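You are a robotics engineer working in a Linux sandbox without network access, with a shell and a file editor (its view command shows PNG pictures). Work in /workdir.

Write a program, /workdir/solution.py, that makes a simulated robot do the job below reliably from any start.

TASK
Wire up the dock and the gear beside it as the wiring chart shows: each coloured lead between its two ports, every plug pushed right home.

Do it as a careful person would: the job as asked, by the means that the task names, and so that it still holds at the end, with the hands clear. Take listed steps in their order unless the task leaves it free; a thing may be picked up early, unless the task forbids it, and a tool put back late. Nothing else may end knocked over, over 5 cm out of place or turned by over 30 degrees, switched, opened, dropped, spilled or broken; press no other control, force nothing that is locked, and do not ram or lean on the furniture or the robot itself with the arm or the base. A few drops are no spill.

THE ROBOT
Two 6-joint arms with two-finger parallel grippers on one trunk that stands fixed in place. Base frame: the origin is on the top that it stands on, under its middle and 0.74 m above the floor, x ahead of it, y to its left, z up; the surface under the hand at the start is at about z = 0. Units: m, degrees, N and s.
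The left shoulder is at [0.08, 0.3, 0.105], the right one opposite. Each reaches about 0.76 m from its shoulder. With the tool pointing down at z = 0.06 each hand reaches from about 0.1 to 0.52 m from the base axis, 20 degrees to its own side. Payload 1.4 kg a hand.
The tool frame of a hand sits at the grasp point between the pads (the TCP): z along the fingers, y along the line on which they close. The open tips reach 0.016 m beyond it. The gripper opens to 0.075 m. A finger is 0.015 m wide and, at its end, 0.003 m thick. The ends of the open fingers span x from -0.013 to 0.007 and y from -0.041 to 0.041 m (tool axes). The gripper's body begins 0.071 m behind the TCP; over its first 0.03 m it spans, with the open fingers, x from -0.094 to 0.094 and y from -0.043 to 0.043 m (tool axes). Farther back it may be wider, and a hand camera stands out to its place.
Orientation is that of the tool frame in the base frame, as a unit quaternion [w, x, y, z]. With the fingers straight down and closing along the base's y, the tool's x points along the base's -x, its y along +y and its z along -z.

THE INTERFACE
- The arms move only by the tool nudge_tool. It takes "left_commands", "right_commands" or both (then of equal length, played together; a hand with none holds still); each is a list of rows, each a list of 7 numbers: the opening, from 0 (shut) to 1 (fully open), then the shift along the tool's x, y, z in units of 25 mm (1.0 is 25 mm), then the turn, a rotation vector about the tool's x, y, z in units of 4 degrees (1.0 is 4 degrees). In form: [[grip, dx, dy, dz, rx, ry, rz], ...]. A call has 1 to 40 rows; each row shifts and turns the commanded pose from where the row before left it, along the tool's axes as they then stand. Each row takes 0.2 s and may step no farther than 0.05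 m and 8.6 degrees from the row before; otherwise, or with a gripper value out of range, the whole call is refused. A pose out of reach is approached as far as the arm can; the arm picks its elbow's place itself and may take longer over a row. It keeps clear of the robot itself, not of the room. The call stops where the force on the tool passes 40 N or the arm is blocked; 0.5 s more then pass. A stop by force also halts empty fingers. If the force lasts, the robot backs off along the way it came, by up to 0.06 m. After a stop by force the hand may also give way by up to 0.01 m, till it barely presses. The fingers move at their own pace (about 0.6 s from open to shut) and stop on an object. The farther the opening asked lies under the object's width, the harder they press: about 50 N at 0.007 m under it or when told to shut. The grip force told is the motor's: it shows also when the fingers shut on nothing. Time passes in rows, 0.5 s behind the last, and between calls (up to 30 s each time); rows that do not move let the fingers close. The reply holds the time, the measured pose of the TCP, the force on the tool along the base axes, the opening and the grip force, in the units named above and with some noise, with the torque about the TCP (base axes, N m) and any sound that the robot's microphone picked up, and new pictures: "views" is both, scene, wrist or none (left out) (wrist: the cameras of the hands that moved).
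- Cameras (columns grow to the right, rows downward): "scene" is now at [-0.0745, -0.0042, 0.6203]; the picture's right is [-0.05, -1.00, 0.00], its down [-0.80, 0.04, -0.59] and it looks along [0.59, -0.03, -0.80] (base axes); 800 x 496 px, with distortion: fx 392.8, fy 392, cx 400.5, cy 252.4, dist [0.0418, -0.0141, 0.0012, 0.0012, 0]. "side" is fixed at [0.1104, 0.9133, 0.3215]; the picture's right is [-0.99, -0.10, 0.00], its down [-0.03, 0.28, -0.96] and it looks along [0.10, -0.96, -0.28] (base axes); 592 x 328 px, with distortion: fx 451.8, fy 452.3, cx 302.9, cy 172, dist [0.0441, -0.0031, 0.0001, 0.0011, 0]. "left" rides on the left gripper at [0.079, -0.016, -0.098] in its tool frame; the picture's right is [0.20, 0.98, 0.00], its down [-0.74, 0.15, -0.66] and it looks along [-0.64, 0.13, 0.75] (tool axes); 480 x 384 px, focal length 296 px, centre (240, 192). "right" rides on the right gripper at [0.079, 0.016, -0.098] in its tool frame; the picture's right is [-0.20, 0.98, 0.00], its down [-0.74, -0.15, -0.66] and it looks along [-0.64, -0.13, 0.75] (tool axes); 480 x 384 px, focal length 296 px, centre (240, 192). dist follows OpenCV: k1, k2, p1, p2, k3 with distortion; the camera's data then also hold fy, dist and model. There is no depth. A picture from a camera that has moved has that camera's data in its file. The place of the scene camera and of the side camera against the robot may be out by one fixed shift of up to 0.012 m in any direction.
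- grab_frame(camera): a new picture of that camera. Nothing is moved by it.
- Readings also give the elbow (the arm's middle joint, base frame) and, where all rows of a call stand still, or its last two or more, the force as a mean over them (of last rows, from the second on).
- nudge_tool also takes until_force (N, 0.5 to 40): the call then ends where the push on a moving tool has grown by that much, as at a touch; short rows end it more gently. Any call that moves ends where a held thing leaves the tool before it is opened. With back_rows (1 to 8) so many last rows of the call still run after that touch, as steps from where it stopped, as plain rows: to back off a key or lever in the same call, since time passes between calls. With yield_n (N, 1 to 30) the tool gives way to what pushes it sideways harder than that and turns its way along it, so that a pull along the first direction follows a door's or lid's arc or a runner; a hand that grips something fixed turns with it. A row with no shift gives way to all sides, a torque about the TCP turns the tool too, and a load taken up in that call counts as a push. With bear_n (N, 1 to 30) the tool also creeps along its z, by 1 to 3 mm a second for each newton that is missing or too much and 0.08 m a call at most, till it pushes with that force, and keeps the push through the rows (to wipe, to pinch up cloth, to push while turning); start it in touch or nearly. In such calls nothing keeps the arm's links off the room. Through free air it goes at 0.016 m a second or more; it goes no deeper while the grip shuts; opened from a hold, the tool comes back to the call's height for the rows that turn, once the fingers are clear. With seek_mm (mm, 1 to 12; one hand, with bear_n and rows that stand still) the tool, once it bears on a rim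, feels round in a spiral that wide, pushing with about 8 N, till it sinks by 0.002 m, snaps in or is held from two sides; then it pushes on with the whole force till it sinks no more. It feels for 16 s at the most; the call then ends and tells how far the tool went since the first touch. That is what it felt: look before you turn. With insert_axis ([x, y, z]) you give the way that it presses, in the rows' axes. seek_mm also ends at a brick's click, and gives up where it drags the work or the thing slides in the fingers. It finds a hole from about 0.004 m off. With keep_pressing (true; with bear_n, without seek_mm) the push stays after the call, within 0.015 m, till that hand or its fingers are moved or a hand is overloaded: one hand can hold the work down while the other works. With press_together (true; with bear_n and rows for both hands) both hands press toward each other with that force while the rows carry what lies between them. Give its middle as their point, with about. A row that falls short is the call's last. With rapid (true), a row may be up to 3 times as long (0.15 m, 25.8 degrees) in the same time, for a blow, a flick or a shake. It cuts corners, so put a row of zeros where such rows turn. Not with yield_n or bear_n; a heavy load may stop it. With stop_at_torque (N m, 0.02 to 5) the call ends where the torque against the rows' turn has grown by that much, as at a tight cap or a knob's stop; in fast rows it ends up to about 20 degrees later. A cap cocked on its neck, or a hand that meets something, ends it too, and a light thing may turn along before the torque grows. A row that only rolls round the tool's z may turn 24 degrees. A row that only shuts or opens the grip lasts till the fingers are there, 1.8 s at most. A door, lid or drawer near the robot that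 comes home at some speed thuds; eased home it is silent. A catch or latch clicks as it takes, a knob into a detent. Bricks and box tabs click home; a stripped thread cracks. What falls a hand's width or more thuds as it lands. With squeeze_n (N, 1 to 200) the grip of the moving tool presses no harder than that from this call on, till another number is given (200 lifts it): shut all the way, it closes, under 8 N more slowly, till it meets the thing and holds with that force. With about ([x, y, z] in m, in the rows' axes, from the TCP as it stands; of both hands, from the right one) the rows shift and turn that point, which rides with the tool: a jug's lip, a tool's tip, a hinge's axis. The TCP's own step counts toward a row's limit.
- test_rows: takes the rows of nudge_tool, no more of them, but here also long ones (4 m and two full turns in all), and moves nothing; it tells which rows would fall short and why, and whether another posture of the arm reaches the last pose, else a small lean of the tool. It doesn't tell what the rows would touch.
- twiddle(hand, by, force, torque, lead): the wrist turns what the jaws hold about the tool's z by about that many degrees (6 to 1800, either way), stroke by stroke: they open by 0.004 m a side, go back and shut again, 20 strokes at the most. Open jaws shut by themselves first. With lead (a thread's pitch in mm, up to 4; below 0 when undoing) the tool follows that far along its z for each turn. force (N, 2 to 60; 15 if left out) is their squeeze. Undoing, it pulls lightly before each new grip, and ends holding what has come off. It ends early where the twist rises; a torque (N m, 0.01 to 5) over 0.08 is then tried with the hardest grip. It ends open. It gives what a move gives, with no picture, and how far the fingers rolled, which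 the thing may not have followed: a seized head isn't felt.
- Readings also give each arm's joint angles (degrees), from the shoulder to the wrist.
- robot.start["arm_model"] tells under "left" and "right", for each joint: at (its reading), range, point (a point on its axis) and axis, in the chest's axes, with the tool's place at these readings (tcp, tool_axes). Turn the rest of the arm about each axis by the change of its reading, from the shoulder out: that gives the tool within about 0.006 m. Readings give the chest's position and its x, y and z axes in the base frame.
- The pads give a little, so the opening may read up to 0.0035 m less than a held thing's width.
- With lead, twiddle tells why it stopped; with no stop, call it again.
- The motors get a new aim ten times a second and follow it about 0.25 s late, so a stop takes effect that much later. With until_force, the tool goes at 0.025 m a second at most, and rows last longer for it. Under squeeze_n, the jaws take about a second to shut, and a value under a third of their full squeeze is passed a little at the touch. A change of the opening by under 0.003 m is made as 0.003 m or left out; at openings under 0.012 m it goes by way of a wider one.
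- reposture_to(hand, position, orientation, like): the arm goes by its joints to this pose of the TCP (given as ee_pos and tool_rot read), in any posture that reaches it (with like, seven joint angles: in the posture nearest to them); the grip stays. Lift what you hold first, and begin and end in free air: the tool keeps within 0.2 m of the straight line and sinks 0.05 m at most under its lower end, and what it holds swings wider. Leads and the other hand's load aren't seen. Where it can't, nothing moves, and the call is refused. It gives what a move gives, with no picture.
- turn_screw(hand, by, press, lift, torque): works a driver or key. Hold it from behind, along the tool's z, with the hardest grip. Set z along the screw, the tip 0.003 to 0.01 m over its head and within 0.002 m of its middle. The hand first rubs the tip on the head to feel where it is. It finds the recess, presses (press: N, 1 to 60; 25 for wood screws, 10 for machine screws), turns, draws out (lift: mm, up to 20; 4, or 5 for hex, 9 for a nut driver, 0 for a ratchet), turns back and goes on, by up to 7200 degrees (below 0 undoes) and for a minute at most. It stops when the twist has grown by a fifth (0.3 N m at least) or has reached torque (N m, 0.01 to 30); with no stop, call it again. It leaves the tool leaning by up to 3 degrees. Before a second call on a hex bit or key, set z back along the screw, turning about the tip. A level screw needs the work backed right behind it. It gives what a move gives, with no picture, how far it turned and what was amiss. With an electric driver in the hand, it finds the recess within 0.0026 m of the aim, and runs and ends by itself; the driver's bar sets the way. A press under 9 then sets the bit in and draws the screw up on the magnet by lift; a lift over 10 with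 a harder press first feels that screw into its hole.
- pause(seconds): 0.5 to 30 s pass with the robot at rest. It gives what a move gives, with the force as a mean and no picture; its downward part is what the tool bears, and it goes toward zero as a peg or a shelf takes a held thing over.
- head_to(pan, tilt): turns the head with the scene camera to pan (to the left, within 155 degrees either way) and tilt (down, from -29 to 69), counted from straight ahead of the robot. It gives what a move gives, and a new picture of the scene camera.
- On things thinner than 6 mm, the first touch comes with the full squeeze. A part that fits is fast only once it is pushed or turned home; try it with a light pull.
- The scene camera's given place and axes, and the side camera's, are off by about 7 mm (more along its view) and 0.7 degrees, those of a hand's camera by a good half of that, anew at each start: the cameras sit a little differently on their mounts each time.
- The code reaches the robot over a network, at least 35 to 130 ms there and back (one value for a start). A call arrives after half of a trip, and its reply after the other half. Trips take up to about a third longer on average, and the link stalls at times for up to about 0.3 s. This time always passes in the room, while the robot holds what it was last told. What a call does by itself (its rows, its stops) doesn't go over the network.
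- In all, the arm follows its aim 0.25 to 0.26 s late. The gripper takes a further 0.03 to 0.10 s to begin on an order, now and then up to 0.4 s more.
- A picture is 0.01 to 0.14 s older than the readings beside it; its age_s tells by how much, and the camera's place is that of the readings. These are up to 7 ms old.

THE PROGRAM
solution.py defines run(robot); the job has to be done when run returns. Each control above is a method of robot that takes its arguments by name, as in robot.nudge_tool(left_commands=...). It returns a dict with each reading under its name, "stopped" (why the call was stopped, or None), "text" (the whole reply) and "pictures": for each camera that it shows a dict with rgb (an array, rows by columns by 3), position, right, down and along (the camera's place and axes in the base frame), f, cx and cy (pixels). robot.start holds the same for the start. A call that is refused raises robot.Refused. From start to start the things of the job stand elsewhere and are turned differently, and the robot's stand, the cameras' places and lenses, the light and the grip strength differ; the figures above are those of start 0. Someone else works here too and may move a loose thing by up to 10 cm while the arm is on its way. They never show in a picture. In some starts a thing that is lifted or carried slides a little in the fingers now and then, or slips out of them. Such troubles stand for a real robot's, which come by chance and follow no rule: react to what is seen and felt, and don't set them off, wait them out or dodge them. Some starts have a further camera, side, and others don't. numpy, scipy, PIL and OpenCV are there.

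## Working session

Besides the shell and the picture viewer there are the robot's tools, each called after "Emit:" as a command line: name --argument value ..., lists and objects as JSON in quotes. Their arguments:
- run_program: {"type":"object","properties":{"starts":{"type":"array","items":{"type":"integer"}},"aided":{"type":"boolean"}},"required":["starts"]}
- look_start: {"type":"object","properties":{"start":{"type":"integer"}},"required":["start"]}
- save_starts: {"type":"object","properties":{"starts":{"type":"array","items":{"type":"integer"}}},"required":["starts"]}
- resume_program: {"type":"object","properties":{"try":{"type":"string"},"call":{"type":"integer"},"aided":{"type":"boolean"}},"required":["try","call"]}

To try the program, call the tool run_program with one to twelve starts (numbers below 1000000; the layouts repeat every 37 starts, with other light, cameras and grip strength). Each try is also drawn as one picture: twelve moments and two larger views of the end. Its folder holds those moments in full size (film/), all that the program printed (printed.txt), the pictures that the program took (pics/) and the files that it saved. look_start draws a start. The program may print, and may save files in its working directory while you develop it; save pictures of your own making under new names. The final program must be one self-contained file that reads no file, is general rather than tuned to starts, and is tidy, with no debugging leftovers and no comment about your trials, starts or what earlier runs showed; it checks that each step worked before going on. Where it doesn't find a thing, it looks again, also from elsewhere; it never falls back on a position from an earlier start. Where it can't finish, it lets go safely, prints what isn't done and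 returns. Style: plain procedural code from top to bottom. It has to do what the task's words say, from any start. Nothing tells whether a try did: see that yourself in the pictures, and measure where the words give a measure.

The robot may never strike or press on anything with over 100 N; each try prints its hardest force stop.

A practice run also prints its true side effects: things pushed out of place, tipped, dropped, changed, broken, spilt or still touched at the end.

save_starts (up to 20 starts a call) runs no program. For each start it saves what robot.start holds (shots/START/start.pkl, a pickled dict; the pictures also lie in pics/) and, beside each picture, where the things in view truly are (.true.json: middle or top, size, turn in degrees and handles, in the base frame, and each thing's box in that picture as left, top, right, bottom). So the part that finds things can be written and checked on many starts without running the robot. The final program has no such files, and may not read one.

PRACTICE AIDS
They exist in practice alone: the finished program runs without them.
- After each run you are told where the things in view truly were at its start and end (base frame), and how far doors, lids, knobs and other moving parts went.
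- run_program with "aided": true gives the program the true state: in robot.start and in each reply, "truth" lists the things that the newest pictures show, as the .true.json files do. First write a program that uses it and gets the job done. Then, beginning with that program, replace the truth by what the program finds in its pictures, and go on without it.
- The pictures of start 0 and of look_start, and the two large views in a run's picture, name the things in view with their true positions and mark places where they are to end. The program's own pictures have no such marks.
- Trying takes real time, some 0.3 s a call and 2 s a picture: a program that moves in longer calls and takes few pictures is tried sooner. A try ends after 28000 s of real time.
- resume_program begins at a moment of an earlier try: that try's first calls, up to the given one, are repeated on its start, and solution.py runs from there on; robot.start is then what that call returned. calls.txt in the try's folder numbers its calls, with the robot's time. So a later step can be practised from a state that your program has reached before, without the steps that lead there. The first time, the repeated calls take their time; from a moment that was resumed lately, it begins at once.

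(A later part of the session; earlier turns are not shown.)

```bash
cd /workdir; cat src/i_move.py src/j_find.py src/k_ready.py
```

```text
# ---------------------------------------------------------------- moving
# S['q'] holds the joints as they read, S['aim'] the joints as they were last commanded.

STIFFNESS = np.array([250., 400., 300., 13., 9., 9.])  # N m per radian
GIVE = .0001  # how far the arm bends, unseen by its motors, in m per N
OPEN = .075


def note(reply):
    S['reply'] = reply
    S['pic'].update(reply['pictures'])
    heard = ' '.join(line for line in reply['text'].split('\n') if line.startswith('heard'))
    S['snaps'] += heard.count('snap') + heard.count('click')
    S['pops'] += heard.count('pop')
    for hand in HANDS:
        S['q'][hand] = joints_read(reply, hand)
    return reply


def tool(hand):
    return tool_at(hand, S['q'][hand])


def opening(hand):
    return S['reply'][hand + '_width']


def force(hand):
    return S['base'][:3, :3] @ S['reply'][hand + '_contact_force']


def row_between(A, B, grip):
    d = inv(A) @ B
    return [float(v) for v in (grip, *d[:3, 3] / .025, *np.degrees(turn_of(d[:3, :3])) / 4)]


def follow(hand, joints, width=None, step=.04, hold=0, look=False, **options):
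    """Moves through these joint readings, evenly in the joints from one to the next; true if nothing stopped it."""
    grip = S['grip'][hand] = S['grip'][hand] if width is None else min(1., width / OPEN)
    q, rows = S['aim'][hand], []
    for goal in joints:
        count, excess = 0, 2
        while excess > 1:
            count = int(count * excess) + 1
            poses = [forward(S['told'][hand], q + (goal - q) * s)[0] for s in np.linspace(0, 1, count + 1)]
            part = [row_between(A, B, grip) for A, B in zip(poses, poses[1:])]
            excess = max(max(np.linalg.norm(r[1:4]) * .025 / step, np.linalg.norm(r[4:]) * 4 / 8) for r in part)
        rows, q = rows + part, goal
    rows += [[float(grip), 0, 0, 0, 0, 0, 0]] * max(hold, 2 * look)
    S['aim'][hand] = q
    while rows:
        part, rows = rows[:40], rows[40:]
        reply = note(S['robot'].nudge_tool(**{hand + '_commands': part}, views='wrist' if look and not rows else 'none', **options))
        if reply['stopped'] or 'out of reach' in reply['text']:
            S['aim'][hand] = S['q'][hand]
            return False
    return True


def line_joints(hand, A, B, q):
    """Joint readings along the straight way from A to B, or None if a part of it is out of reach."""
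    d, joints = gap(A, B), []
    count = int(max(np.linalg.norm(d[:3]) / .035, np.linalg.norm(d[3:]) / .13)) + 1
    for s in np.linspace(0, 1, count + 1)[1:]:
        q = joints_for(hand, moved(A, d * s), q, 0)
        if q is None:
            return None
        joints.append(q)
    return joints


def slide(hand, T, **options):
    """Moves the tool straight to T."""
    joints = line_joints(hand, tool_at(hand, S['aim'][hand]), T, S['aim'][hand])
    return joints is not None and follow(hand, joints, **options)


def creep(hand, T, **options):
    """A short step to T that carries on the last move, and allows for the lag of the joints after that."""
    q = joints_for(hand, T, S['q'][hand], 0)
    return q is not None and np.linalg.norm(force(hand)) < 14 and follow(hand, [q + np.clip(S['aim'][hand] - S['q'][hand], -.02, .02)], **options)


def travel(hand, q, width=None, **options):
    """Goes to the joints q on a way that is clear."""
    way = None if q is None else find_way(hand, S['aim'][hand], q, max(opening(hand), width or 0))
    return way is not None and follow(hand, way, width, **options)


def anchor(hand):
    """Repeats the commanded pose as an absolute order, so that it is known exactly."""
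    T = forward(S['told'][hand], S['aim'][hand])[0]
    v = turn_of(T[:3, :3])
    angle = np.linalg.norm(v)
    try:
        note(S['robot'].reposture_to(hand=hand, position=T[:3, 3].tolist(), like=np.degrees(np.insert(S['aim'][hand], 2, 0)).tolist(),
                                     orientation=np.r_[np.cos(angle / 2), v / angle * np.sin(angle / 2)].tolist()))
    except S['robot'].Refused:
        pass


def begin(robot):
    start = robot.start
    S.update(robot=robot, base=np.eye(4), home=set(), load={}, snaps=0, pops=0, arm={}, cal={}, mount={}, tips={}, pic={}, q={}, grip=dict.fromkeys(HANDS, 1.))
    S['told'] = {hand: load_arm(start, hand) for hand in HANDS}
    S['told mount'] = {hand: inv(pose_read(start, hand)) @ camera_read(start['pictures'][hand]) for hand in HANDS}
    S['fixes'], S['touches'] = ({hand: [] for hand in HANDS} for _ in range(2))
    S['tip sightings'] = {hand: ([], []) for hand in HANDS}
    note(start)
    S['aim'] = dict(S['q'])


def place_row(row):
    S['base'] = inv(frame([row[0], row[1], 0], rot([0, 0, row[2]])))
    for hand in HANDS:
        use_calibration(hand, np.zeros(len(CAL_SPREAD)))


# ---------------------------------------------------------------- finding the loose plugs

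def solid_mask(pic, C, hands):
    """The pixels that show the devices, the plugs that are in, the wall, the robot's pole and feet, or these arms."""
    plugged = [[-.04, PORTS[n][3] - .009, .022, 0, PORTS[n][3] + .009, .038] for n in S['home']]
    mask, outlines = np.zeros(pic['rgb'].shape[:2], np.uint8), []
    for box in np.r_[BOXES[:8].clip([-1, -1, 0] * 2), np.reshape(plugged, (-1, 6))]:
        for share in np.arange(4) / 4:
            low, size = box[:3], box[3:] - box[:3]
            corners = low + ((CORNERS + 1) / [2, 8, 2] + [0, share, 0]) * np.minimum(size, [.15, 1, 1])
            if ((corners - C[:3, 3]) @ C[:3, 2]).min() > .01:
                outlines.append(project(pic, C, corners))
    balls = [(c, r - .008) for c, r in zip(*fixed_balls())]
    for hand in hands:
        balls += [(c, max(r - .01, .012)) for c, r in zip(*arm_balls(hand, S['q'][hand], opening(hand)))]
    for side in (-.3, .3):
        plate = apply(S['base'], CORNERS * [.045, .11, 0] + [.06, side, 0])
        if ((plate - C[:3, 3]) @ C[:3, 2]).min() > .01:
            outlines.append(project(pic, C, plate))
    for centre, radius in balls:
        if (centre - C[:3, 3]) @ C[:3, 2] > radius + .02:
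            outlines.append(project(pic, C, centre + radius * GLOBE))
    for points in outlines:
        cv2.fillConvexPoly(mask, cv2.convexHull(np.int32(np.clip(points, -4000, 4000))), 1)
    return mask > 0


def make_view(pic, C, hidden, low, high, cell):
    """A picture with its camera's pose, and for each cell of a map of the desk from low to high the pixel that shows it."""
    xs, ys = np.arange(low[0], high[0], cell), np.arange(low[1], high[1], cell)
    points = np.dstack([*np.meshgrid(xs, ys, indexing='ij'), np.full((len(xs), len(ys)), .006)])
    pixels = np.float32(project(pic, C, points).reshape(len(xs), len(ys), 2))
    pixels[((points - C[:3, 3]) @ C[:3, 2] < .03) | (points[..., 1] < WALL_Y)] = -9
    desk = (points[..., 0] < .005) | (points[..., 1] > DEVICES['speaker'][0]) | (points[..., 1] < DEVICES['power unit'][1])
    return dict(pic=pic, C=C, hidden=hidden, low=np.array(low), cell=cell, pixels=pixels,
                seen=cv2.remap(np.float32(~hidden), pixels, None, cv2.INTER_NEAREST) * desk)


def desk_map(view, colour):
    return cv2.remap(colour_maps(view['pic'])[colour], view['pixels'], None, cv2.INTER_LINEAR)


def plug_template(size, angle, smear, cell, half):
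    """Weights that reward the colour on a plug that lies at this angle, and punish it around the plug."""
    length, width, height = size[:3]
    ends = np.array([[1, 1], [1, -1], [-1, 1], [-1, -1]])

    def drawn(*parts):
        mask = np.zeros((2 * half + 1,) * 2, np.uint8)
        for points, high in parts:
            points = np.array(points) @ about(2, angle)[:2, :2].T
            points = np.r_[points + smear * high / 2, points - smear * high / 2][:, ::-1] / cell + half
            cv2.fillConvexPoly(mask, cv2.convexHull(np.int32(points * 16)), 1, cv2.LINE_8, 4)
        return mask
    rear = -length / 2
    body = drawn((ends * [length / 2 - .002, width / 2 - .002], height * .8))
    relief = drawn(([[rear, .003], [rear, -.003], [rear - .01, .0012], [rear - .01, -.0012]], .004)) & ~body
    ring = drawn((ends * [length / 2 + .008, width / 2 + .005], height)) & ~drawn(
        (ends * [length / 2 + .001, width / 2 + .0005], height), (ends * [.01, .005] + [rear - .008, 0], .008))
    front = drawn((ends * [.004, .004] + [length / 2 + .006, 0], 0)) & ring
    return np.float32(.75 * body / body.sum() + .25 * relief / max(relief.sum(), 1) - .8 * ring / ring.sum() - .2 * front / max(front.sum(), 1))


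def lying(place, angle, size):
    """The pose of a plug that lies on the desk with the middle of its body at this place."""
    return frame([place[0], place[1], size[2] / 2], about(2, angle)) @ frame([size[0] / 2, 0, 0])


def middle(P):
    return apply(P, [-.014, 0, 0])


def trace_cord(view, colour, P, steps=12):
    """Points along the cord from the plug on, 8 mm apart, and how clearly a thin line of its colour shows at each."""
    shown, at, angle, points, marks = colour_maps(view['pic'])[colour], apply(P, [-.038, 0, 0])[:2], np.radians(heading(-P[:, 0])), [], []
    for _ in range(steps):
        angles = angle + np.radians(np.arange(-40, 41, 5))
        ways = np.c_[np.cos(angles), np.sin(angles)]
        spots = at + ways[:, None, None] * np.array([.004, .008, .012, .016])[:, None, None] + (ways @ [[0, 1], [-1, 0]])[:, None, None] * np.c_[[0, -.007, .007]]
        pixels = project(view['pic'], view['C'], np.insert(spots, 2, .003, axis=3))
        seen = cv2.remap(shown, np.float32(pixels)[None], None, cv2.INTER_LINEAR).reshape(len(angles), 4, 3).mean(1)
        ridge = seen[:, 0] - .5 * seen[:, 1:].mean(1) - .5 * seen[:, 1:].max(1)
        best = np.argmax(ridge - .25 * (angles - angle) ** 2)
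        at, angle = at + .008 * ways[best], angles[best]
        points.append(at)
        marks.append(ridge[best])
    return np.array(points), np.array(marks)


def find_plugs(view, colour, most=8):
    """The plugs of this colour that lie in the view, the surest first."""
    size, cell, C = plug_size(colour), view['cell'], view['C']
    half, reach = round(.036 / cell), round(.008 / cell)
    shown = np.pad(desk_map(view, colour), half + reach)
    blobs, found = cv2.GaussianBlur(shown, (0, 0), .004 / cell), []
    blobs = (blobs - np.maximum(0, 2 * cv2.GaussianBlur(shown, (0, 0), .014 / cell) - .7))[half + reach:-half - reach, half + reach:-half - reach]
    blobs *= view['seen']
    hidden = view['hidden'] | (cv2.blur(np.max([colour_maps(view['pic'])[c] for c in COLOURS if c not in (colour, 'black')], 0), (3, 3)) > .5)
    for _ in range(most):
        _, peak, _, (j, i) = cv2.minMaxLoc(blobs)
        if peak < .35:
            break
        cv2.circle(blobs, (j, i), round(.014 / cell), 0, -1)
        place = view['low'] + np.array([i, j]) * cell
        smear, best = (place - C[:2, 3]) / (C[2, 3] - .006), (-1,)
        for angle in range(0, 360, 15):
            scores = cv2.matchTemplate(shown[i:i + 2 * (half + reach) + 1, j:j + 2 * (half + reach) + 1], plug_template(size, angle, smear, cell, half), cv2.TM_CCORR)
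            _, score, _, at = cv2.minMaxLoc(scores)
            best = max(best, (score, angle, at))
        if best[0] > .35:
            P = lying(place + (np.array(best[2][::-1]) - reach) * cell, best[1], size)
            fit = fit_plug(view['pic'], C, colour, P, (.005, .005, 0, 0, 0, .2), hidden)
            if fit:
                cord, marks = trace_cord(view, colour, fit['P'])
                sure = best[0] - 1.5 * fit['miss'] + .4 * min(marks[:6].mean(), .6) - .5 * max(0, .8 - fit['share'])
                found.append(dict(colour=colour, P=fit['P'], sure=sure, cord=cord, marks=marks, view=view))
    found = sorted([plug for plug in found if plug['sure'] > .35], key=lambda plug: -plug['sure'])
    return [plug for n, plug in enumerate(found) if all(np.linalg.norm(middle(plug['P']) - middle(other['P'])) > .014 for other in found[:n])]


def covered(view, points, colours):
    """How surely each of these places shows a lead of one of the colours."""
    pixels = project(view['pic'], view['C'], points)
    return np.max([sample(colour_maps(view['pic'])[colour], pixels) for colour in colours], 0) * ~sample(view['hidden'], pixels)


def crossings(plug):
    """How far behind the body's front other leads lie on the plug or on the first part of its cord, as a list of distances."""
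    P, size = plug['P'], plug_size(plug['colour'])
    backs, others = np.arange(-size[3], .1, .0005), [colour for colour in COLOURS if colour != plug['colour']]
    spine = np.r_[apply(P, [[size[3], 0, 0], [-size[0] - RELIEF[0], 0, 0]])[:, :2], plug['cord']]
    marks = np.r_[-size[3], size[0] + RELIEF[0] + .008 * np.arange(len(spine) - 1)]
    heights = np.interp(backs, [-size[3], 0, size[0], size[0] + RELIEF[0], .06], [.009, size[2], size[2], .008, .004])
    points = np.c_[np.interp(backs, marks, spine[:, 0]), np.interp(backs, marks, spine[:, 1]), heights]
    over_tip = covered(plug['view'], points, [colour for colour in others if colour != 'black'])
    on_top = np.where(backs < .002, over_tip, covered(plug['view'], points, others)) > .6
    return backs[1:-1][on_top[2:] & on_top[1:-1] & on_top[:-2]]


def crowding(plug):
    """The area, in square millimetres, of cords and other plugs that lie where the fingers come down beside the plug."""
    view, P, size = plug['view'], plug['P'], plug_size(plug['colour'])
    points = apply(P, [(x, side * (size[1] / 2 + y), .003 - size[2] / 2) for x in np.arange(-.028, -.006, .001)
                       for y in np.arange(.001, .009, .001) for side in (1, -1)])
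    body, relief, scale = plug_distances(view['pic'], view['C'], P, size, project(view['pic'], view['C'], points))
    outside = np.minimum(body, relief) > .002 * scale + 1
    others = covered(view, points, [colour for colour in COLOURS if colour not in (plug['colour'], 'black')])
    return int((np.maximum(others, covered(view, points, [plug['colour'], 'black']) * outside) > .65).sum())


def read_chart(pic, C):
    """The two ports of each colour, from the twelve wires that leave the chart's drawing of the devices; None if they aren't clearly seen."""
    ys, readings = np.arange(.18, -.28, -.001), []
    for z in np.arange(.175, .235, .003):
        pixels = project(pic, C, np.c_[np.full(len(ys), .19 + .3 * (z - .1)), ys, np.full(len(ys), z)])
        line = cv2.blur(cv2.remap(pic['rgb'], np.float32(pixels)[None], None, cv2.INTER_LINEAR).astype(np.float32), (3, 1))
        ink = 1 - line[0] / (cv2.morphologyEx(line, cv2.MORPH_CLOSE, np.ones((1, 19)))[0] + 1)
        depth = ink.max(1)
        wires = np.flatnonzero((depth == cv2.dilate(depth[None], np.ones((1, 15)))[0]) & (depth > .3))
        wires = wires[np.diff(wires, prepend=-9) > 7]
        if len(wires) == len(PORTS):
            unlike = cdist(ink[wires], np.repeat(INKS, 2, 0), 'cosine')
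            ports, ends = linear_sum_assignment(unlike)
            pairs = np.sort(np.argsort(ends).reshape(-1, 2)).tolist()
            if unlike[ports, ends].max() < .04 and all(PORTS[a][2] == PORTS[b][2] for a, b in pairs):
                readings.append(pairs)
    best = max(readings, key=readings.count, default=None)
    return dict(zip(COLOURS, best)) if readings.count(best) >= max(3, .7 * len(readings)) else None


# ---------------------------------------------------------------- getting ready: the row, the chart and the hands' errors

PARKS = (  # outward bearing, lean and elbow, each kind leaving another part of the desk in view
    ((15, -32, 80), (0, -32, 80)), ((100, 10, 85), (70, 0, 85), (-40, -25, 95), (-20, -25, 95)), ((-45, -25, 95), (-20, -25, 95)))


def park(hand, variant=0):
    """Raises the arm out of the scene camera's view as far as the room lets it."""
    for bearing, lean, elbow in PARKS[variant % 3] + PARKS[0]:
        q = np.radians([-bearing, lean, elbow, 80, 90, 0])
        if np.abs(q - S['aim'][hand]).max() < .02:
            return True
        if clearance(hand, q, OPEN) > .012 and travel(hand, q, OPEN):
            anchor(hand)
            return True
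    return False


def look_round(pan, tilt):
    """A picture from the scene camera, and that camera's pose."""
    pic = note(S['robot'].head_to(pan=float(pan), tilt=float(tilt)))['pictures']['scene']
    return pic, S['base'] @ camera_read(pic)


def row_bearing():
    return heading(apply(inv(S['base']), [0, -.05, 0]))


def locate_row():
    best, score = find_row(S['pic']['scene'])
    for pan, tilt in ((0, 50), (-20, 50), (20, 50), (0, 42)):
        if score > .52:
            break
        best, score = max((best, score), find_row(look_round(pan, tilt)[0]), key=lambda found: found[1])
    place_row(best)
    return score > .4


def learn_wiring():
    for variant, (turn, tilt) in enumerate(((0, 40), (8, 32), (-8, 45), (0, 25), (15, 40), (-15, 35))):
        for hand in HANDS:
            park(hand, variant // 3)
        S['wiring'] = read_chart(*look_round(row_bearing() + turn, tilt))
        if S['wiring']:
            return True
    return False


def survey_row(hand):
    """Calibrates the hand from views of the fronts and of its own fingertips."""
    shoulder = S['arm'][hand]['points'][0, 1]
    centre = np.clip(shoulder + (-.05 if hand == 'left' else .05), -.33, .17)
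    views = ((-.17, 0, .08, 0, 20), (-.11, .1, .07, 0, 25), (-.11, 0, .07, 30, 28), (-.07, -.05, .055, 0, 40), (-.11, -.1, .07, -25, 25),
             (-.11, -.1, .07, 50, 25), (-.13, .05, .07, -15, 25), (-.12, -.2, .07, 10, 25), (-.12, .15, .07, -10, 25), (-.09, .03, .06, 10, 33))
    known = False
    for x, y, z, yaw, tilt in views:
        q = joints_for(hand, frame([x, centre + y, z], tool_rot(yaw, tilt)))
        if q is not None and clearance(hand, q, OPEN) > .025 and travel(hand, q, OPEN, look=True):
            known = sight_fingers(hand)
            sight_row(hand, .025, (.012, .06), 5)
        if known and len(S['fixes'][hand]) >= 5:
            break
    return len(S['fixes'][hand]) >= 2


def bare_spots(view, radius, own=None):
    """The places of the view's map with nothing but desk, or the lead of the colour own, within this radius."""
    taken = np.max([desk_map(view, colour) for colour in COLOURS if colour != own], 0) > .4
    if own:
        taken &= cv2.dilate(desk_map(view, own), np.ones((3, 3))) < .5
        taken |= cv2.GaussianBlur(desk_map(view, own), (0, 0), .005 / view['cell']) > .6
    room = cv2.distanceTransform(np.uint8(np.pad(~taken & (view['seen'] > 0), 1)), cv2.DIST_L2, 3)[1:-1, 1:-1] * view['cell']
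    return view['low'] + np.argwhere(room > radius) * view['cell']


def touch_desk(hand, view, near):
    """Sets the shut fingertips down on a bare spot near this place, to learn the height of the desk."""
    spots, shoulder = bare_spots(view, .028), S['arm'][hand]['points'][0, :2]
    for spot in spots[np.argsort(np.linalg.norm(spots - near, axis=1))[:3000:150]]:
        T = frame([*spot, .016], tool_rot(heading(spot - shoulder), 0))
        q = joints_for(hand, shifted(T, dz=.025))
        if q is not None and clearance(hand, q, .004) > .015 and travel(hand, q, .004):
            break
    else:
        return
    slide(hand, shifted(T, dz=.01), hold=3)
    free, pressed = force(hand)[2], []
    for height in np.arange(.008, -.016, -.002):
        if not slide(hand, shifted(T, dz=height), hold=3):
            break
        pressed.append((force(hand)[2] - free, S['q'][hand]))
        if pressed[-1][0] > 11:
            S['touches'][hand].append((S['q'][hand], [0, 0, .016], -pressed[-1][0] * GIVE))
            break
    slide(hand, shifted(T, dz=.04))
    calibrate(hand)


def get_ready():
    if not locate_row():
        return 'the row of devices was not found'
    for hand in HANDS:
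        anchor(hand)
    if not learn_wiring():
        return 'the wiring chart could not be read'
    view = desk_view(0)
    for hand in HANDS:
        if not survey_row(hand):
            return f'the {hand} hand does not see the ports'
        shoulder = S['arm'][hand]['points'][0, 1]
        for y in (.08, -.14):
            touch_desk(hand, view, (-.2, np.clip(shoulder + y * (1 if hand == 'left' else -1), -.45, .42)))
        park(hand)
    return None


def desk_view(variant):
    """The desk as the scene camera sees it with the arms out of the way."""
    park('left', variant)
    park('right', variant + variant // 3)
    pic, C = look_round(.6 * row_bearing() + (0, 15, -15, 0)[variant % 4], 60 - 4 * (variant % 2))
    return make_view(pic, C, solid_mask(pic, C, HANDS), (S['base'][0, 3] + .04, WALL_Y), (.1, .65), .002)
```

```bash
cd /workdir; cat src/l_plan.py src/m_take.py
```

```text
# ---------------------------------------------------------------- planning grips

GRIPS = ((45, .027), (47, .032), (38, .027), (30, .027))  # the tool's tilt, and how far its TCP lies behind the body's front
CORD = (.028, .004, .004, 0)


def reachable(hand, T, width, least=.003):
    """The joints for this pose if the arm is clear of things there, or None."""
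    q = joints_for(hand, T)
    return q if q is not None and clearance(hand, q, width, -least - .002, loaded=False) > least else None


def grip_pose(P, width, back, tilt, roll=0., turn=0., above=.0012):
    """The tool's pose around a lying plug, opened to this width, with its lowest fingertip just above the desk."""
    lean = about(2, heading(P[:, 0]) + turn) @ about(0, roll)
    R, tips, axis = lean @ tool_rot(0, tilt), FINGER[0] + [0, width / 2, 0], apply(P, [-back, 0, 0])
    lowest = (np.r_[tips, tips * [1, -1, 1]] @ R[2]).min()
    return frame(axis + lean[:, 2] * (above - lowest - axis[2]) / lean[2, 2], R)


def over(T, height=.03):
    """The pose from which the tool comes down to T, in the plane between its fingers."""
    up = np.array([0, 0, 1]) - T[2, 1] * T[:3, 1]
    return shifted(T, *up * height)


def can_grip(hand, T, width, least=.003):
    return all(reachable(hand, pose, width, least) is not None for pose in (T, over(T)))


def port_pose(port, x=0., y=0., z=0.):
    return frame([x, PORTS[port][3] + y, PORT_Z + z])


def can_insert(hand, port, load, width, least=.003):
    return all(reachable(hand, port_pose(port, x, 0, z) @ inv(load), width, least) is not None for x, z in ((0, 0), (-.05, .015)))


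def serves(hand, port):
    return any(reachable(hand, port_pose(port, -.035, 0, .011) @ frame(R=tool_rot(0, tilt)), .02) is not None for tilt in (47, 32))


def free_ports(colour):
    return [port for port in S['wiring'][colour] if port not in S['home']]


def direct_plans(plug, P, hands=HANDS):
    """The grips with which one hand can take the plug from the desk straight into a port, the nearest hand and port first."""
    size = plug_size(plug['colour'])

    def stretch(hand, port):
        shoulder = S['arm'][hand]['points'][0]
        return abs(PORTS[port][3] - shoulder[1]) + .3 * np.linalg.norm(P[:3, 3] - shoulder) + .3 * abs(PORTS[port][3] - P[1, 3])
    for hand, port in sorted([(hand, port) for hand in hands for port in plug['ports']], key=lambda pair: stretch(*pair)):
        for tilt, back in GRIPS:
            width = size[1] + .011
            T = grip_pose(P, width, back, tilt)
            if can_grip(hand, T, width) and can_insert(hand, port, inv(T) @ P, size[1] + .005, .0035):
                yield dict(hand=hand, port=port, T=T, width=width)
                break


def lifting_grips(hand, P, size, above=.0012):
    """The grips from above with which the hand can take a plug or a cord, the plainest first."""
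    options = [(abs(roll) + abs(tilt - 5) / 3 + (.011 - spare) * 2000, spare, roll, tilt, turn) for spare in (.011, .007) for turn in (0, 180)
               for roll in (0, 12, -12, 23, -23, 33, -33) for tilt in (5, 25, -20) if abs(roll) < 30 or size[1] < .015]
    for _, spare, roll, tilt, turn in sorted(options):
        width = size[1] * np.cos(np.radians(roll)) + size[2] * abs(np.sin(np.radians(roll))) / 2 + spare
        T = grip_pose(P, width, .014 + .008 * np.sin(np.radians(tilt)) * np.cos(np.radians(turn)), tilt, roll, turn, above)
        if can_grip(hand, T, width, .0015):
            yield T, width


# ---------------------------------------------------------------- taking and moving loose plugs

def hand_view(hand, centre, reach):
    pic, C = S['pic'][hand], camera(hand)
    hidden = finger_mask(hand) | solid_mask(pic, C, [HANDS[hand == 'left']])
    return make_view(pic, C, hidden, centre[:2] - reach, centre[:2] + reach, .001)


def look_at(hand, place, yaw, variant=0):
    """Takes a picture of this place of the desk from close above, if possible along the heading yaw."""
    bearing = heading(place - S['arm'][hand]['points'][0])
    yaw = bearing + np.clip(wrap(yaw - bearing), -95, 95)
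    poses = [(turn, tilt, ahead, z) for tilt, ahead, z in ((10, .02, .05), (0, .01, .05), (15, .05, .07), (25, .075, .075), (-15, -.01, .065), (40, .11, .085))
             for turn in np.roll([yaw, (yaw + bearing) / 2, bearing, 0, bearing + 50, bearing - 50], -variant)]
    for turn, tilt, ahead, z in poses:
        T = frame([place[0], place[1], z], about(2, turn)) @ frame([-ahead, 0, 0], tool_rot(0, tilt))
        if travel(hand, reachable(hand, T, OPEN, .008), OPEN, look=True):
            return hand_view(hand, place, .12)
    return None


def look_closely(hand, plug):
    """The plug as the hand's camera shows it from close by, or None if it isn't there."""
    for variant in (0, 1, 2):
        place = middle(plug['P'])
        view = look_at(hand, place, heading(plug['P'][:, 0]), variant)
        found = find_plugs(view, plug['colour']) if view else []
        if found:
            plug = {**plug, **max(found, key=lambda seen: min(seen['sure'], .7) - 6 * np.linalg.norm(middle(seen['P']) - place))}
            if np.linalg.norm(middle(plug['P']) - place) < .035 and plug['sure'] > .5:
                return plug
        elif variant:
            break
    return None


def let_go(hand, width, rise=.03):
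    """Opens the fingers to this width and lifts them off."""
    S['load'].pop(hand, None)
    follow(hand, [], width, hold=3)
    slide(hand, over(tool(hand), rise))


def take(hand, T, width):
    """Comes down to T with the fingers open and shuts them; gives the width of what they hold."""
    if not travel(hand, joints_for(hand, over(T)), width, hold=1):
        return None
    if slide(hand, over(T, .006), hold=2, step=.012):
        creep(hand, T, hold=1)
    follow(hand, [], 0, hold=5)
    return opening(hand)


def fits(width, size):
    return width is not None and -.0023 < width - size < .0006


def bare_places(colour, view, near, beside_own=False):
    """Bare spots of the desk within the reach of the lead's cord, from the nearest on."""
    spots = bare_spots(view, .022, colour if beside_own else None)
    spots = spots[(spots[:, 0] < -.08) & (spots[:, 0] > -.33) & (spots[:, 1] < .5)]
    for port in S['home'].intersection(S['wiring'][colour]):
        spots = spots[np.linalg.norm(spots - [-.04, PORTS[port][3]], axis=1) < .28]
    while len(spots):
        spot = spots[np.argmin(np.linalg.norm(spots - near[:2], axis=1))]
        spots = spots[np.linalg.norm(spots - spot, axis=1) > .03]
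        yield spot


def put_away(hand, colour, view):
    """Lays down whatever the hand still holds, on a bare spot if it can get to one."""
    ends = np.r_[FINGER[0], apply(S['load'][hand], [[.012, 0, -.003], [0, 0, -.007], [-.028, 0, -.007]])]
    R = tool_rot(heading(tool(hand)[:, 1]) - 90, 38)
    for spot in islice(bare_places(colour, view, tool(hand)[:3, 3]), 20):
        T = frame([*spot, .002 - (ends @ R[2]).min()], R)
        if can_grip(hand, T, .025) and travel(hand, joints_for(hand, over(T))):
            slide(hand, T, step=.02)
            break
    else:
        slide(hand, shifted(tool(hand), dz=.012 - apply(tool(hand), ends)[:, 2].min()), step=.02)
    let_go(hand, .028)


def carry(hand, P, T, width, goal):
    """Grips the plug at T and sets it on the desk at goal, still held; true if that worked."""
    held, there = take(hand, T, width), goal @ inv(P) @ T
    if held is not None and held > .008:
        S['load'][hand] = inv(T) @ P
        if slide(hand, over(T, .025)) and travel(hand, joints_for(hand, over(there, .025))):
            return slide(hand, there, hold=1, step=.02) and opening(hand) > .008
        slide(hand, shifted(tool(hand), dz=T[2, 3] + .002 - tool(hand)[2, 3]))
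    return False


def regrip_plan(hand, plug, view, crossed, crowded):
    """A grip from above, a better pose for the plug on the desk, and the direct plan from there; None if there are none."""
    colour, P, size = plug['colour'], plug['P'], plug_size(plug['colour'])
    grips = [(T, width) for T, width in islice(lifting_grips(hand, P, size, .005 if crowded else .0012), 8) if T[:3, 1] @ P[:3, 1] > 0]
    if grips and any(serves(hand, port) for port in plug['ports']):
        spots = list(islice(bare_places(colour, view, apply(P, [.06, 0, 0]) if crossed else middle(P), True), 25))
        for spot in [middle(P)] * int(P[0, 3] < -.06 and not crossed and not crowded) + spots:
            for angle in sorted(range(-90, 91, 18), key=lambda angle: abs(wrap(angle - heading(P[:, 0])))):
                goal = lying(spot, angle, size)
                for plan in direct_plans(plug, goal, [hand]):
                    for T, width in grips:
                        if can_grip(hand, goal @ inv(P) @ T, width):
                            return T, width, goal, plan
    return None


def take_in_two_grips(hand, plug, T, width, goal, plan):
    """Moves the plug to goal, and changes the grip there with the fingers loosely round it, since its cord would swing it back."""
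    if not carry(hand, plug['P'], T, width, goal):
        return None
    follow(hand, [], opening(hand) + .004, hold=2)
    slide(hand, shifted(plan['T'], dz=.0005), hold=2)
    creep(hand, plan['T'], hold=1)
    follow(hand, [], 0, hold=3)
    return opening(hand)


def pass_on(hand, plug, view):
    """Lays the plug nearer to its port, where a hand that serves this port can take it; gives its new pose, or None."""
    colour, P, size = plug['colour'], plug['P'], plug_size(plug['colour'])
    grips = list(islice(lifting_grips(hand, P, size), 6))
    front = np.array([-.17, min([PORTS[port][3] for port in plug['ports']], key=lambda y: abs(y - P[1, 3]))])
    for spot in islice(bare_places(colour, view, front), 80 if grips else 0):
        for angle in sorted(range(-90, 91, 30), key=abs):
            goal = lying(spot, angle, size)
            for T, width in grips:
                if can_grip(hand, goal @ inv(P) @ T, width) and any(direct_plans(plug, goal)):
                    done = carry(hand, P, T, width, goal)
                    let_go(hand, width)
                    return goal if done else None
    return None


def pinches(hand, plug, behind):
    """Grips on a free stretch of the cord, if possible this far behind the body's front, with their distance from the plug's middle."""
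    cord, marks, colour = plug['cord'], plug['marks'], plug['colour']
    zone = np.array([(x, y, 0) for x in np.arange(-.021, -.006, .002) for y in np.arange(-.01, .0101, .002)])
    for n in sorted(range(1, len(cord) - 1), key=lambda n: n + 20 * (.046 + .008 * n < behind) - 12 * min(marks[n], .5)):
        piece = lying(cord[n], heading(cord[n - 1] - cord[n + 1]), CORD)
        others = covered(plug['view'], apply(piece, zone), [other for other in COLOURS if other != colour])
        alike = covered(plug['view'], apply(piece, zone), [colour]) * (abs(zone[:, 1]) > .005)
        if marks[n - 1:n + 1].min() > .2 and np.maximum(others, alike).mean() < .08:
            for T, width in islice(lifting_grips(hand, piece, CORD, -.001), 3):
                yield T, width, cord[n], .032 + .008 * n


def drag_cord(hand, plug, view, crossed_at):
    """Pinches the cord behind the plug and draws the plug out into the open; gives where the plug should then lie, or None."""
    colour, P = plug['colour'], plug['P']
    spots = [spot for spot in islice(bare_places(colour, view, apply(P, [-.08 - crossed_at, 0, 0]), True), 40)
             if np.linalg.norm(spot - middle(P)[:2]) > .045]
    for T, width, pinch, trail in islice(pinches(hand, plug, crossed_at + .014), 9):
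        for spot in spots:
            way = (spot - middle(P)[:2]) / np.linalg.norm(spot - middle(P)[:2])
            there = shifted(T, *(spot + way * trail - pinch))
            if can_grip(hand, there, width) and reachable(hand, over(moved(T, gap(T, there) / 2), .01), width, .001) is not None:
                held = take(hand, T, width)
                done = held is not None and held > .0012 and slide(hand, over(T, .01)) and slide(hand, over(there, .01), step=.015)
                let_go(hand, .02)
                return lying(spot, heading(-way), plug_size(colour)) if done else P
    return None
```

```bash
cd /workdir; cat src/n_insert.py src/o_run.py src/p_main.py
```

```text
# ---------------------------------------------------------------- plugging in
# S['load'] holds a held plug's pose in the tool's frame.
# S['skew'] takes the hand's pose as its joints read to its pose as its camera last saw it against the fronts.

PLAY = np.array([.004, .008, .008, .026, .024, .02])  # a joint follows its order evenly once it has run this far one way
FLEX = .0012  # how much deeper the plug's end reads under a light push
PECKS = ((0, .3), (0, -.7), (0, 1.3), (0, -1.7), (0, 2.3), (1.1, .3), (-1.1, .3), (0, -2.7), (0, 3.3), (1.1, -.9), (-1.1, -.9), (1.1, 1.5), (-1.1, 1.5))


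def gripped(T, P):
    """Where the tool that shut at T holds a plug that lay at P: midway between the fingers and square to them."""
    L = inv(T) @ P
    ahead, across = L[:3, 0] * [1, 0, 1] / np.hypot(L[0, 0], L[2, 0]), [0, np.sign(L[1, 1]), 0]
    return frame(L[:3, 3] * [1, 0, 1], np.c_[ahead, across, np.cross(ahead, across)])


def correct_by_sight(hand):
    """Renews the skew from the hand's newest picture; true if the fronts were found in it."""
    fix = locate_camera(S['pic'][hand], S['skew'] @ camera(hand), .006, (.002, .008), 2)
    if fix:
        S['skew'] = fix['C'] @ inv(camera(hand))
    return fix is not None


def rear_rise(hand, colour):
    """How much higher than thought the held plug's rear edge shows in the hand's newest picture; None if it doesn't show."""
    pic, size = S['pic'][hand], plug_size(colour)
    ys, zs = np.linspace(-1, 1, 15) * (size[1] / 2 - .0016), np.arange(.007, -.007, -.0001)
    points = [(ROUNDING - size[0], y, z - size[2] / 2) for y in ys for z in zs]
    pixels = project(pic, S['mount'][hand], apply(S['load'][hand], points))
    shown = cv2.remap(colour_maps(pic)[colour], np.float32(pixels)[None], None, cv2.INTER_LINEAR).reshape(len(ys), -1)
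    hidden = sample(finger_mask(hand, True), pixels).reshape(len(ys), -1)
    edges = []
    for line, behind in zip(shown, hidden):
        drops = [n for n in np.flatnonzero((line[:-1] > .5) & (line[1:] <= .5)) if 15 <= n < len(zs) - 15]
        edges += [zs[n] for n in drops if line[n - 15:n].mean() > .7 and line[n:n + 15].mean() < .3 and not behind[n - 5:n + 5].any()][:1]
    edges = np.array(edges)
    support = (abs(edges[:, None] - edges) < .0003).sum(1)
    return None if support.max(initial=0) < 2 else float(np.median(edges[abs(edges - edges[support.argmax()]) < .0003]))


def tip_place(hand, port):
    """Where the end of the held plug is, counted from the middle of the port's mouth."""
    return apply(inv(port_pose(port)) @ S['skew'] @ tool(hand) @ S['load'][hand], [PLUGS[PORTS[port][2]][3], 0, 0])


def tip_joints(hand, port, x, y, z):
    """The joint readings that put the end of the held plug at this place."""
    P = inv(S['skew']) @ port_pose(port, x - PLUGS[PORTS[port][2]][3], y, z)
    q = joints_for(hand, P @ inv(S['load'][hand]), S['q'][hand], -3)
    return S['q'][hand] if q is None else q


def press(hand, port, push, q=None, **options):
    """Orders the soft joints so far beyond q that the plug's end pushes into the port with this force; gives its depth."""
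    q = S['q'][hand] if q is None else q
    T, axes, points = forward(S['arm'][hand], q)
    lever = jacobian(axes, points, apply(T @ S['load'][hand], [PLUGS[PORTS[port][2]][3], 0, 0]))[0]
    follow(hand, [q + lever * push / STIFFNESS], **options)
    return tip_place(hand, port)[0]


def line_up(hand, port, x, y, z, look=False):
    """Brings the plug's end near this place, with every joint running the way that it will run into the port."""
    near, far = tip_joints(hand, port, x, y, z), tip_joints(hand, port, x - .005, y, z)
    follow(hand, [far + np.sign(far - near) * PLAY, near], hold=1, look=look)
    if look:
        correct_by_sight(hand)


def advance(hand, port, depths, y, z):
    """Goes on through these depths, allowing for the present lag of the joints."""
    lag = S['aim'][hand] - S['q'][hand]
    follow(hand, [tip_joints(hand, port, x, y, z) + lag for x in depths], hold=1)


def slide_load(hand, by):
    """Takes the held plug to stand out farther by so much, along the line on which the camera sees its rear edge."""
    ray = apply(S['load'][hand], [-.026, 0, -.006]) - S['mount'][hand][:3, 3]
    S['load'][hand] = shifted(S['load'][hand], *ray * by / (ray @ S['load'][hand][:3, 0]))


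def feel_front(hand, port):
    """Presses the plug's end on the front above the socket, and so learns how far the plug stands out of the fingers."""
    line_up(hand, port, -.007, 0, .006, look=True)
    depths = [-1, press(hand, port, 5)]
    while len(depths) < 7 and depths[-1] - depths[-2] > .0012:
        depths.append(press(hand, port, 8))
    draw_back(hand, port, depths[-1] - .005)
    slide_load(hand, FLEX - depths[-1])


def peck(hand, port, y, z, look=False):
    """Sets the plug's end straight against this place of the front and presses lightly; true if it sinks in."""
    line_up(hand, port, -.004, y, z, look)
    advance(hand, port, [-.003, -.0015], y, z)
    advance(hand, port, [-.0005, .001, .0025], y, z)
    return press(hand, port, 8) > FLEX + .0015


def find_hole(hand, port):
    """Pecks round the socket's place till the plug's end sinks in."""
    feel_front(hand, port)
    for n, (y, z) in enumerate(PECKS):
        if peck(hand, port, y / 1000, z / 1000, look=not n):
            return True
        draw_back(hand, port, -.004)
    return False


def draw_back(hand, port, x):
    """Eases off the push, and draws the plug's end straight back to this depth."""
    at = tip_place(hand, port)
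    follow(hand, [tip_joints(hand, port, depth, at[1], at[2]) for depth in (at[0] - .002, x)], step=.008)


def push_home(hand, port):
    """Pushes the plug in harder and harder till it snaps, and then eases off; true if it snapped."""
    across, snaps = tip_place(hand, port)[1:], S['snaps']
    for push in (10, 13, 16, 19, 21, 22, 23):
        press(hand, port, push, tip_joints(hand, port, tip_place(hand, port)[0], *across))
        if S['snaps'] > snaps:
            break
    for push, back in ((15, 0), (4, .002), (0, 0)):
        press(hand, port, push, tip_joints(hand, port, tip_place(hand, port)[0] - back, *across))
    return S['snaps'] > snaps


def push_anew(hand, port, depth):
    """Takes a fresh, square grip on a plug whose end stands this deep in the port, and pushes it home; true if it snapped."""
    follow(hand, [], PLUGS[PORTS[port][2]][1] + .01, hold=3)
    line_up(hand, port, depth - .003, 0, 0)
    advance(hand, port, [depth - .002, depth - .001], 0, 0)
    advance(hand, port, [depth], 0, 0)
    follow(hand, [], 0, hold=4)
    return fits(opening(hand), PLUGS[PORTS[port][2]][1]) and push_home(hand, port)


def plug_in(hand, colour, port):
    """Takes the plug that the hand holds to the port and pushes it home; true if it went in."""
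    size = plug_size(colour)
    before = port_pose(port, -.07, 0, .022) @ inv(S['load'][hand])
    views = [frame(before[:3, 3] + [back, 0, 0], tool_rot(0, tilt)) for tilt in (22, 30, 38) for back in (0, -.02)]
    if not any(travel(hand, reachable(hand, T, size[1], .008), look=True) for T in views) or not fits(opening(hand), size[1]):
        return False
    sight_row(hand)
    anchor(hand)
    rise = rear_rise(hand, colour) or .0005
    S['load'][hand] = S['load'][hand] @ frame([0, 0, rise])
    slide_load(hand, .0015 + 4 * max(0, rise - .001))
    if not can_insert(hand, port, S['load'][hand], size[1], .001):
        return False
    S['skew'] = np.eye(4)
    slide(hand, port_pose(port, -size[3] - .02, 0, .01) @ inv(S['load'][hand]))
    if find_hole(hand, port):
        if push_home(hand, port):
            return True
        for _ in range(2):
            depth = tip_place(hand, port)[0]
            if depth > .004 and push_anew(hand, port, min(depth, size[3] - .001)):
                return True
    draw_back(hand, port, -.025)
    return False


def leave_plug(hand, port):
    """Opens the fingers round a plug that is in, and draws them away."""
    S['load'].pop(hand, None)
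    follow(hand, [], PLUGS[PORTS[port][2]][1] + .008, hold=3)
    slide(hand, tool(hand) @ frame([0, 0, -.04]), step=.015)
    S['home'].add(port)


# ---------------------------------------------------------------- checking the ports

def colour_of(port):
    return next(colour for colour in COLOURS if port in S['wiring'][colour])


def hand_for(port):
    return min(HANDS, key=lambda hand: abs(S['arm'][hand]['points'][0, 1] - PORTS[port][3]))


def shows_plug(pic, C, port):
    """True if the picture shows a plug of the right colour in this port."""
    gray = cv2.cvtColor(pic['rgb'], cv2.COLOR_RGB2GRAY).astype(np.float32)
    empty = any(MARKS[int(found[0])][2] == port and found[3] == PORT_Z for found in match_marks(pic, gray, C, .002, 1, .75))
    body = apply(port_pose(port), [(x, y, .002) for x in np.arange(-.034, -.008, .002) for y in (-.002, 0, .002)])
    return not empty and sample(colour_maps(pic)[colour_of(port)], project(pic, C, body)).mean() > .55


def look_at_port(port):
    """Whether a plug stands in this port, as a hand's camera sees it; None if the hand can't get there."""
    hand = hand_for(port)
    park(HANDS[hand == 'left'])
    for x, z, tilt in ((-.09, .06, 22), (-.11, .07, 22), (-.09, .06, 35), (-.14, .08, 25)):
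        if travel(hand, reachable(hand, frame([x, PORTS[port][3], z], tool_rot(0, tilt)), OPEN, .008), OPEN, look=True):
            fix = sight_row(hand)
            S['skew'] = fix['C'] @ inv(camera(hand)) if fix else np.eye(4)
            return shows_plug(S['pic'][hand], S['skew'] @ camera(hand), port)
    return None


def press_again(port):
    """Grips the plug that stands in the port just looked at and pushes it; true if it snapped. The hand keeps its hold."""
    hand, size = hand_for(port), PLUGS[PORTS[port][2]]
    P, width = lying((0, 0), 0, size), size[1] + .01
    S['home'].discard(port)
    for tilt, back in GRIPS:
        load = inv(grip_pose(P, width, back, tilt)) @ P
        T = port_pose(port, -.005) @ inv(load)
        if can_insert(hand, port, load, width, .002) and travel(hand, joints_for(hand, T @ frame([0, 0, -.035])), width):
            anchor(hand)
            slide(hand, T, step=.012)
            S['load'][hand] = load
            return push_anew(hand, port, size[3] - .002)
    return False


def check_ports(ports, view):
    """Looks at these ports, takes note of plugs that have come out, and pushes home those that are only part way in."""
    for port in ports:
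        there, hand = look_at_port(port), hand_for(port)
        if port in S['home'] and there is False:
            S['home'].remove(port)
            S['pops'] -= 1
        elif port not in S['home'] and there:
            if press_again(port):
                leave_plug(hand, port)
            elif hand in S['load']:
                draw_back(hand, port, -.025)
                put_away(hand, colour_of(port), view)
    for port in sorted(S['home']):
        if S['pops'] > 0 and look_at_port(port):
            S['pops'] -= press_again(port)
            leave_plug(hand_for(port), port)
    S['pops'] = 0


# ---------------------------------------------------------------- the job
# S['misses'] lists what has failed so far: the lead's colour, the place, and the hand.

def best_hand(plug):
    """The hand that can plug it in directly, or else after a change of grip, or else one that can at least move it."""
    colour, P = plug['colour'], plug['P']

    def effort(hand):
        grips = list(islice(lifting_grips(hand, P, plug_size(colour)), 8))
        ahead = any(T[:3, 1] @ P[:3, 1] > 0 for T, _ in grips) and any(serves(hand, port) for port in plug['ports'])
        steps = 0 if any(direct_plans(plug, P, [hand])) else .15 if ahead else .4 if grips else .8
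        reach = np.linalg.norm((P[:3, 3] - S['arm'][hand]['points'][0])[:2])
        across = min(abs(PORTS[port][3] - S['arm'][hand]['points'][0, 1]) for port in plug['ports'])
        failed = sum(miss[0] == colour and miss[2] == hand for miss in S['misses'])
        return steps + .3 * abs(reach - .27) + 3 * max(0, reach - .48) + .4 * across + .1 * failed
    return min(HANDS, key=effort)


def pick_up(plug, view):
    """Gets the plug into a hand, ready for its port, after moving it to a handier place if need be; gives that plan, or None."""
    size, drags, fumbled = plug_size(plug['colour']), 0, False
    for _ in range(6):
        hand = S['last hand'] = best_hand(plug)
        park(HANDS[hand == 'left'])
        plug = look_closely(hand, plug)
        if plug is None:
            return None
        crossed_at, crowd = max([back for back in crossings(plug) if back < .05], default=None), crowding(plug)
        crossed, crowded = crossed_at is not None, crowd > 25
        P = drag_cord(hand, plug, view, max(crossed_at or 0, 0)) if drags < 2 and (crossed or crowd > 130 or fumbled) else None
        if P is not None:
            plug, drags, fumbled = dict(plug, P=P), drags + 1, False
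            continue
        P, plan = plug['P'], next(direct_plans(plug, plug['P'], [hand]), None)
        steps = regrip_plan(hand, plug, view, crossed, crowded) if crossed or crowded or not plan else None
        if steps:
            held, (P, plan) = take_in_two_grips(hand, plug, *steps), steps[2:]
        elif plan:
            held = take(hand, plan['T'], plan['width'])
        else:
            P = pass_on(hand, plug, view)
            P = drag_cord(hand, plug, view, 0) if P is None else P
            if P is None:
                return None
            plug = dict(plug, P=P)
            continue
        if fits(held, size[1]):
            S['load'][hand] = gripped(tool(hand), P)
            slide(hand, over(plan['T'], .04))
            return plan
        let_go(hand, plan['width'])
        plug, fumbled = dict(plug, P=P if held else plug['P']), bool(held) and held > .008
    return None


def wire(plug, view):
    """Gets one plug into a free port of its lead; true if it went in."""
    plan = pick_up(plug, view)
    if plan is None:
        return False
    hand, port = plan['hand'], plan['port']
    if plug_in(hand, plug['colour'], port):
        leave_plug(hand, port)
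        return True
    lost = opening(hand) < .008
    put_away(hand, plug['colour'], view)
    if lost:
        check_ports([port], view)
    return port in S['home']


def ports_for(plug, plugs):
    """The ports that this plug may go to: of two plugs side by side the left one takes the left port, or the cord would loop."""
    ports, P = free_ports(plug['colour']), plug['P']
    mates = [inv(P) @ other['P'] for other in plugs if other['colour'] == plug['colour'] and other is not plug and other['sure'] > .5]
    mates = [M for M in mates if M[0, 0] > .3 and np.linalg.norm(M[:2, 3]) < .16]
    return [ports[int(mates[0][1, 3] > 0)]] if mates and len(ports) == 2 else ports


def missed(colour, place):
    return sum(miss[0] == colour and np.linalg.norm(miss[1] - place) < .025 for miss in S['misses'])


def choose_plug(view):
    """The plug to do next: of a lead that is begun, or else of one that will not come to lie on other plugs, from the right."""
    plugs = [plug for colour in COLOURS if free_ports(colour) for plug in find_plugs(view, colour)[:len(free_ports(colour)) + 1]]
    plugs = [plug for plug in plugs if plug['sure'] > .45]
    for plug in plugs:
        plug['ports'] = ports_for(plug, plugs)

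    def rank(plug):
        colour, at = plug['colour'], middle(plug['P'])
        left, right = (PORTS[port][3] for port in S['wiring'][colour])
        buried = sum(right - .02 < other['P'][1, 3] < left + .02 and other['P'][0, 3] > -.25 for other in plugs if other['colour'] != colour)
        failed = .06 * sum(miss[0] == colour for miss in S['misses']) + .3 * missed(colour, at)
        return (failed + .1 * buried + .25 * (left + right) - .3 * (len(free_ports(colour)) == 1)
                - .1 * at[0] + .02 * len(plug['ports']) + max(0, .6 - plug['sure']) * 2)
    return min([plug for plug in plugs if missed(plug['colour'], middle(plug['P'])) < 3], key=rank, default=None)


def search_desk(colour, view):
    """Looks over the desk with the hands' cameras for a plug that the scene camera can't make out, the likeliest places first."""
    shown = desk_map(view, colour) * view['seen']
    chance = cv2.GaussianBlur(shown, (0, 0), .006 / view['cell']) + .12 * (1 - view['seen'])
    places = view['low'] + np.moveaxis(np.indices(chance.shape), 0, 2) * view['cell']
    chance[(places[..., 0] > -.04) | (places[..., 0] < -.34) | (abs(places[..., 1]) > .56)] = -1
    while chance.max() >= 0:
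        place = places[np.unravel_index(chance.argmax(), chance.shape)]
        chance[np.linalg.norm(places - place, axis=2) < .1] = -1
        hand = min(HANDS, key=lambda hand: abs(np.linalg.norm(place - S['arm'][hand]['points'][0, :2]) - .3))
        park(HANDS[hand == 'left'])
        close = look_at(hand, np.r_[place, 0], 0, len(S['misses']))
        for plug in find_plugs(close, colour) if close else ():
            if plug['sure'] > .5 and missed(colour, middle(plug['P'])) < 4:
                return dict(plug, ports=free_ports(colour))
    return None


def wire_all(rounds=45):
    S['misses'], variant = [], 0
    for _ in range(rounds):
        view = desk_view(variant)
        if S['pops'] or len(S['home']) == len(PORTS):
            check_ports(sorted(S['home']), view)
            if len(S['home']) == len(PORTS):
                return
            view = desk_view(variant)
        plug = choose_plug(view)
        if plug is None and variant:
            colours = [colour for colour in COLOURS if free_ports(colour)]
            plug = search_desk(colours[variant % len(colours)], view)
            if plug is None:
                check_ports(range(len(PORTS)), view)
        if plug and wire(plug, view):
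            variant = 0
        else:
            variant += 1
            S['misses'] += [(plug['colour'], middle(plug['P']), S['last hand'])] if plug else []


def run(robot):
    begin(robot)
    trouble = get_ready()
    if trouble:
        print('Nothing is wired:', trouble)
    else:
        wire_all()
        for port, (device, label, *_) in enumerate(PORTS):
            if port not in S['home']:
                print(f'Not done: the {colour_of(port)} lead is not in the {label} port of the {device}')
    for hand in HANDS:
        park(hand)
```

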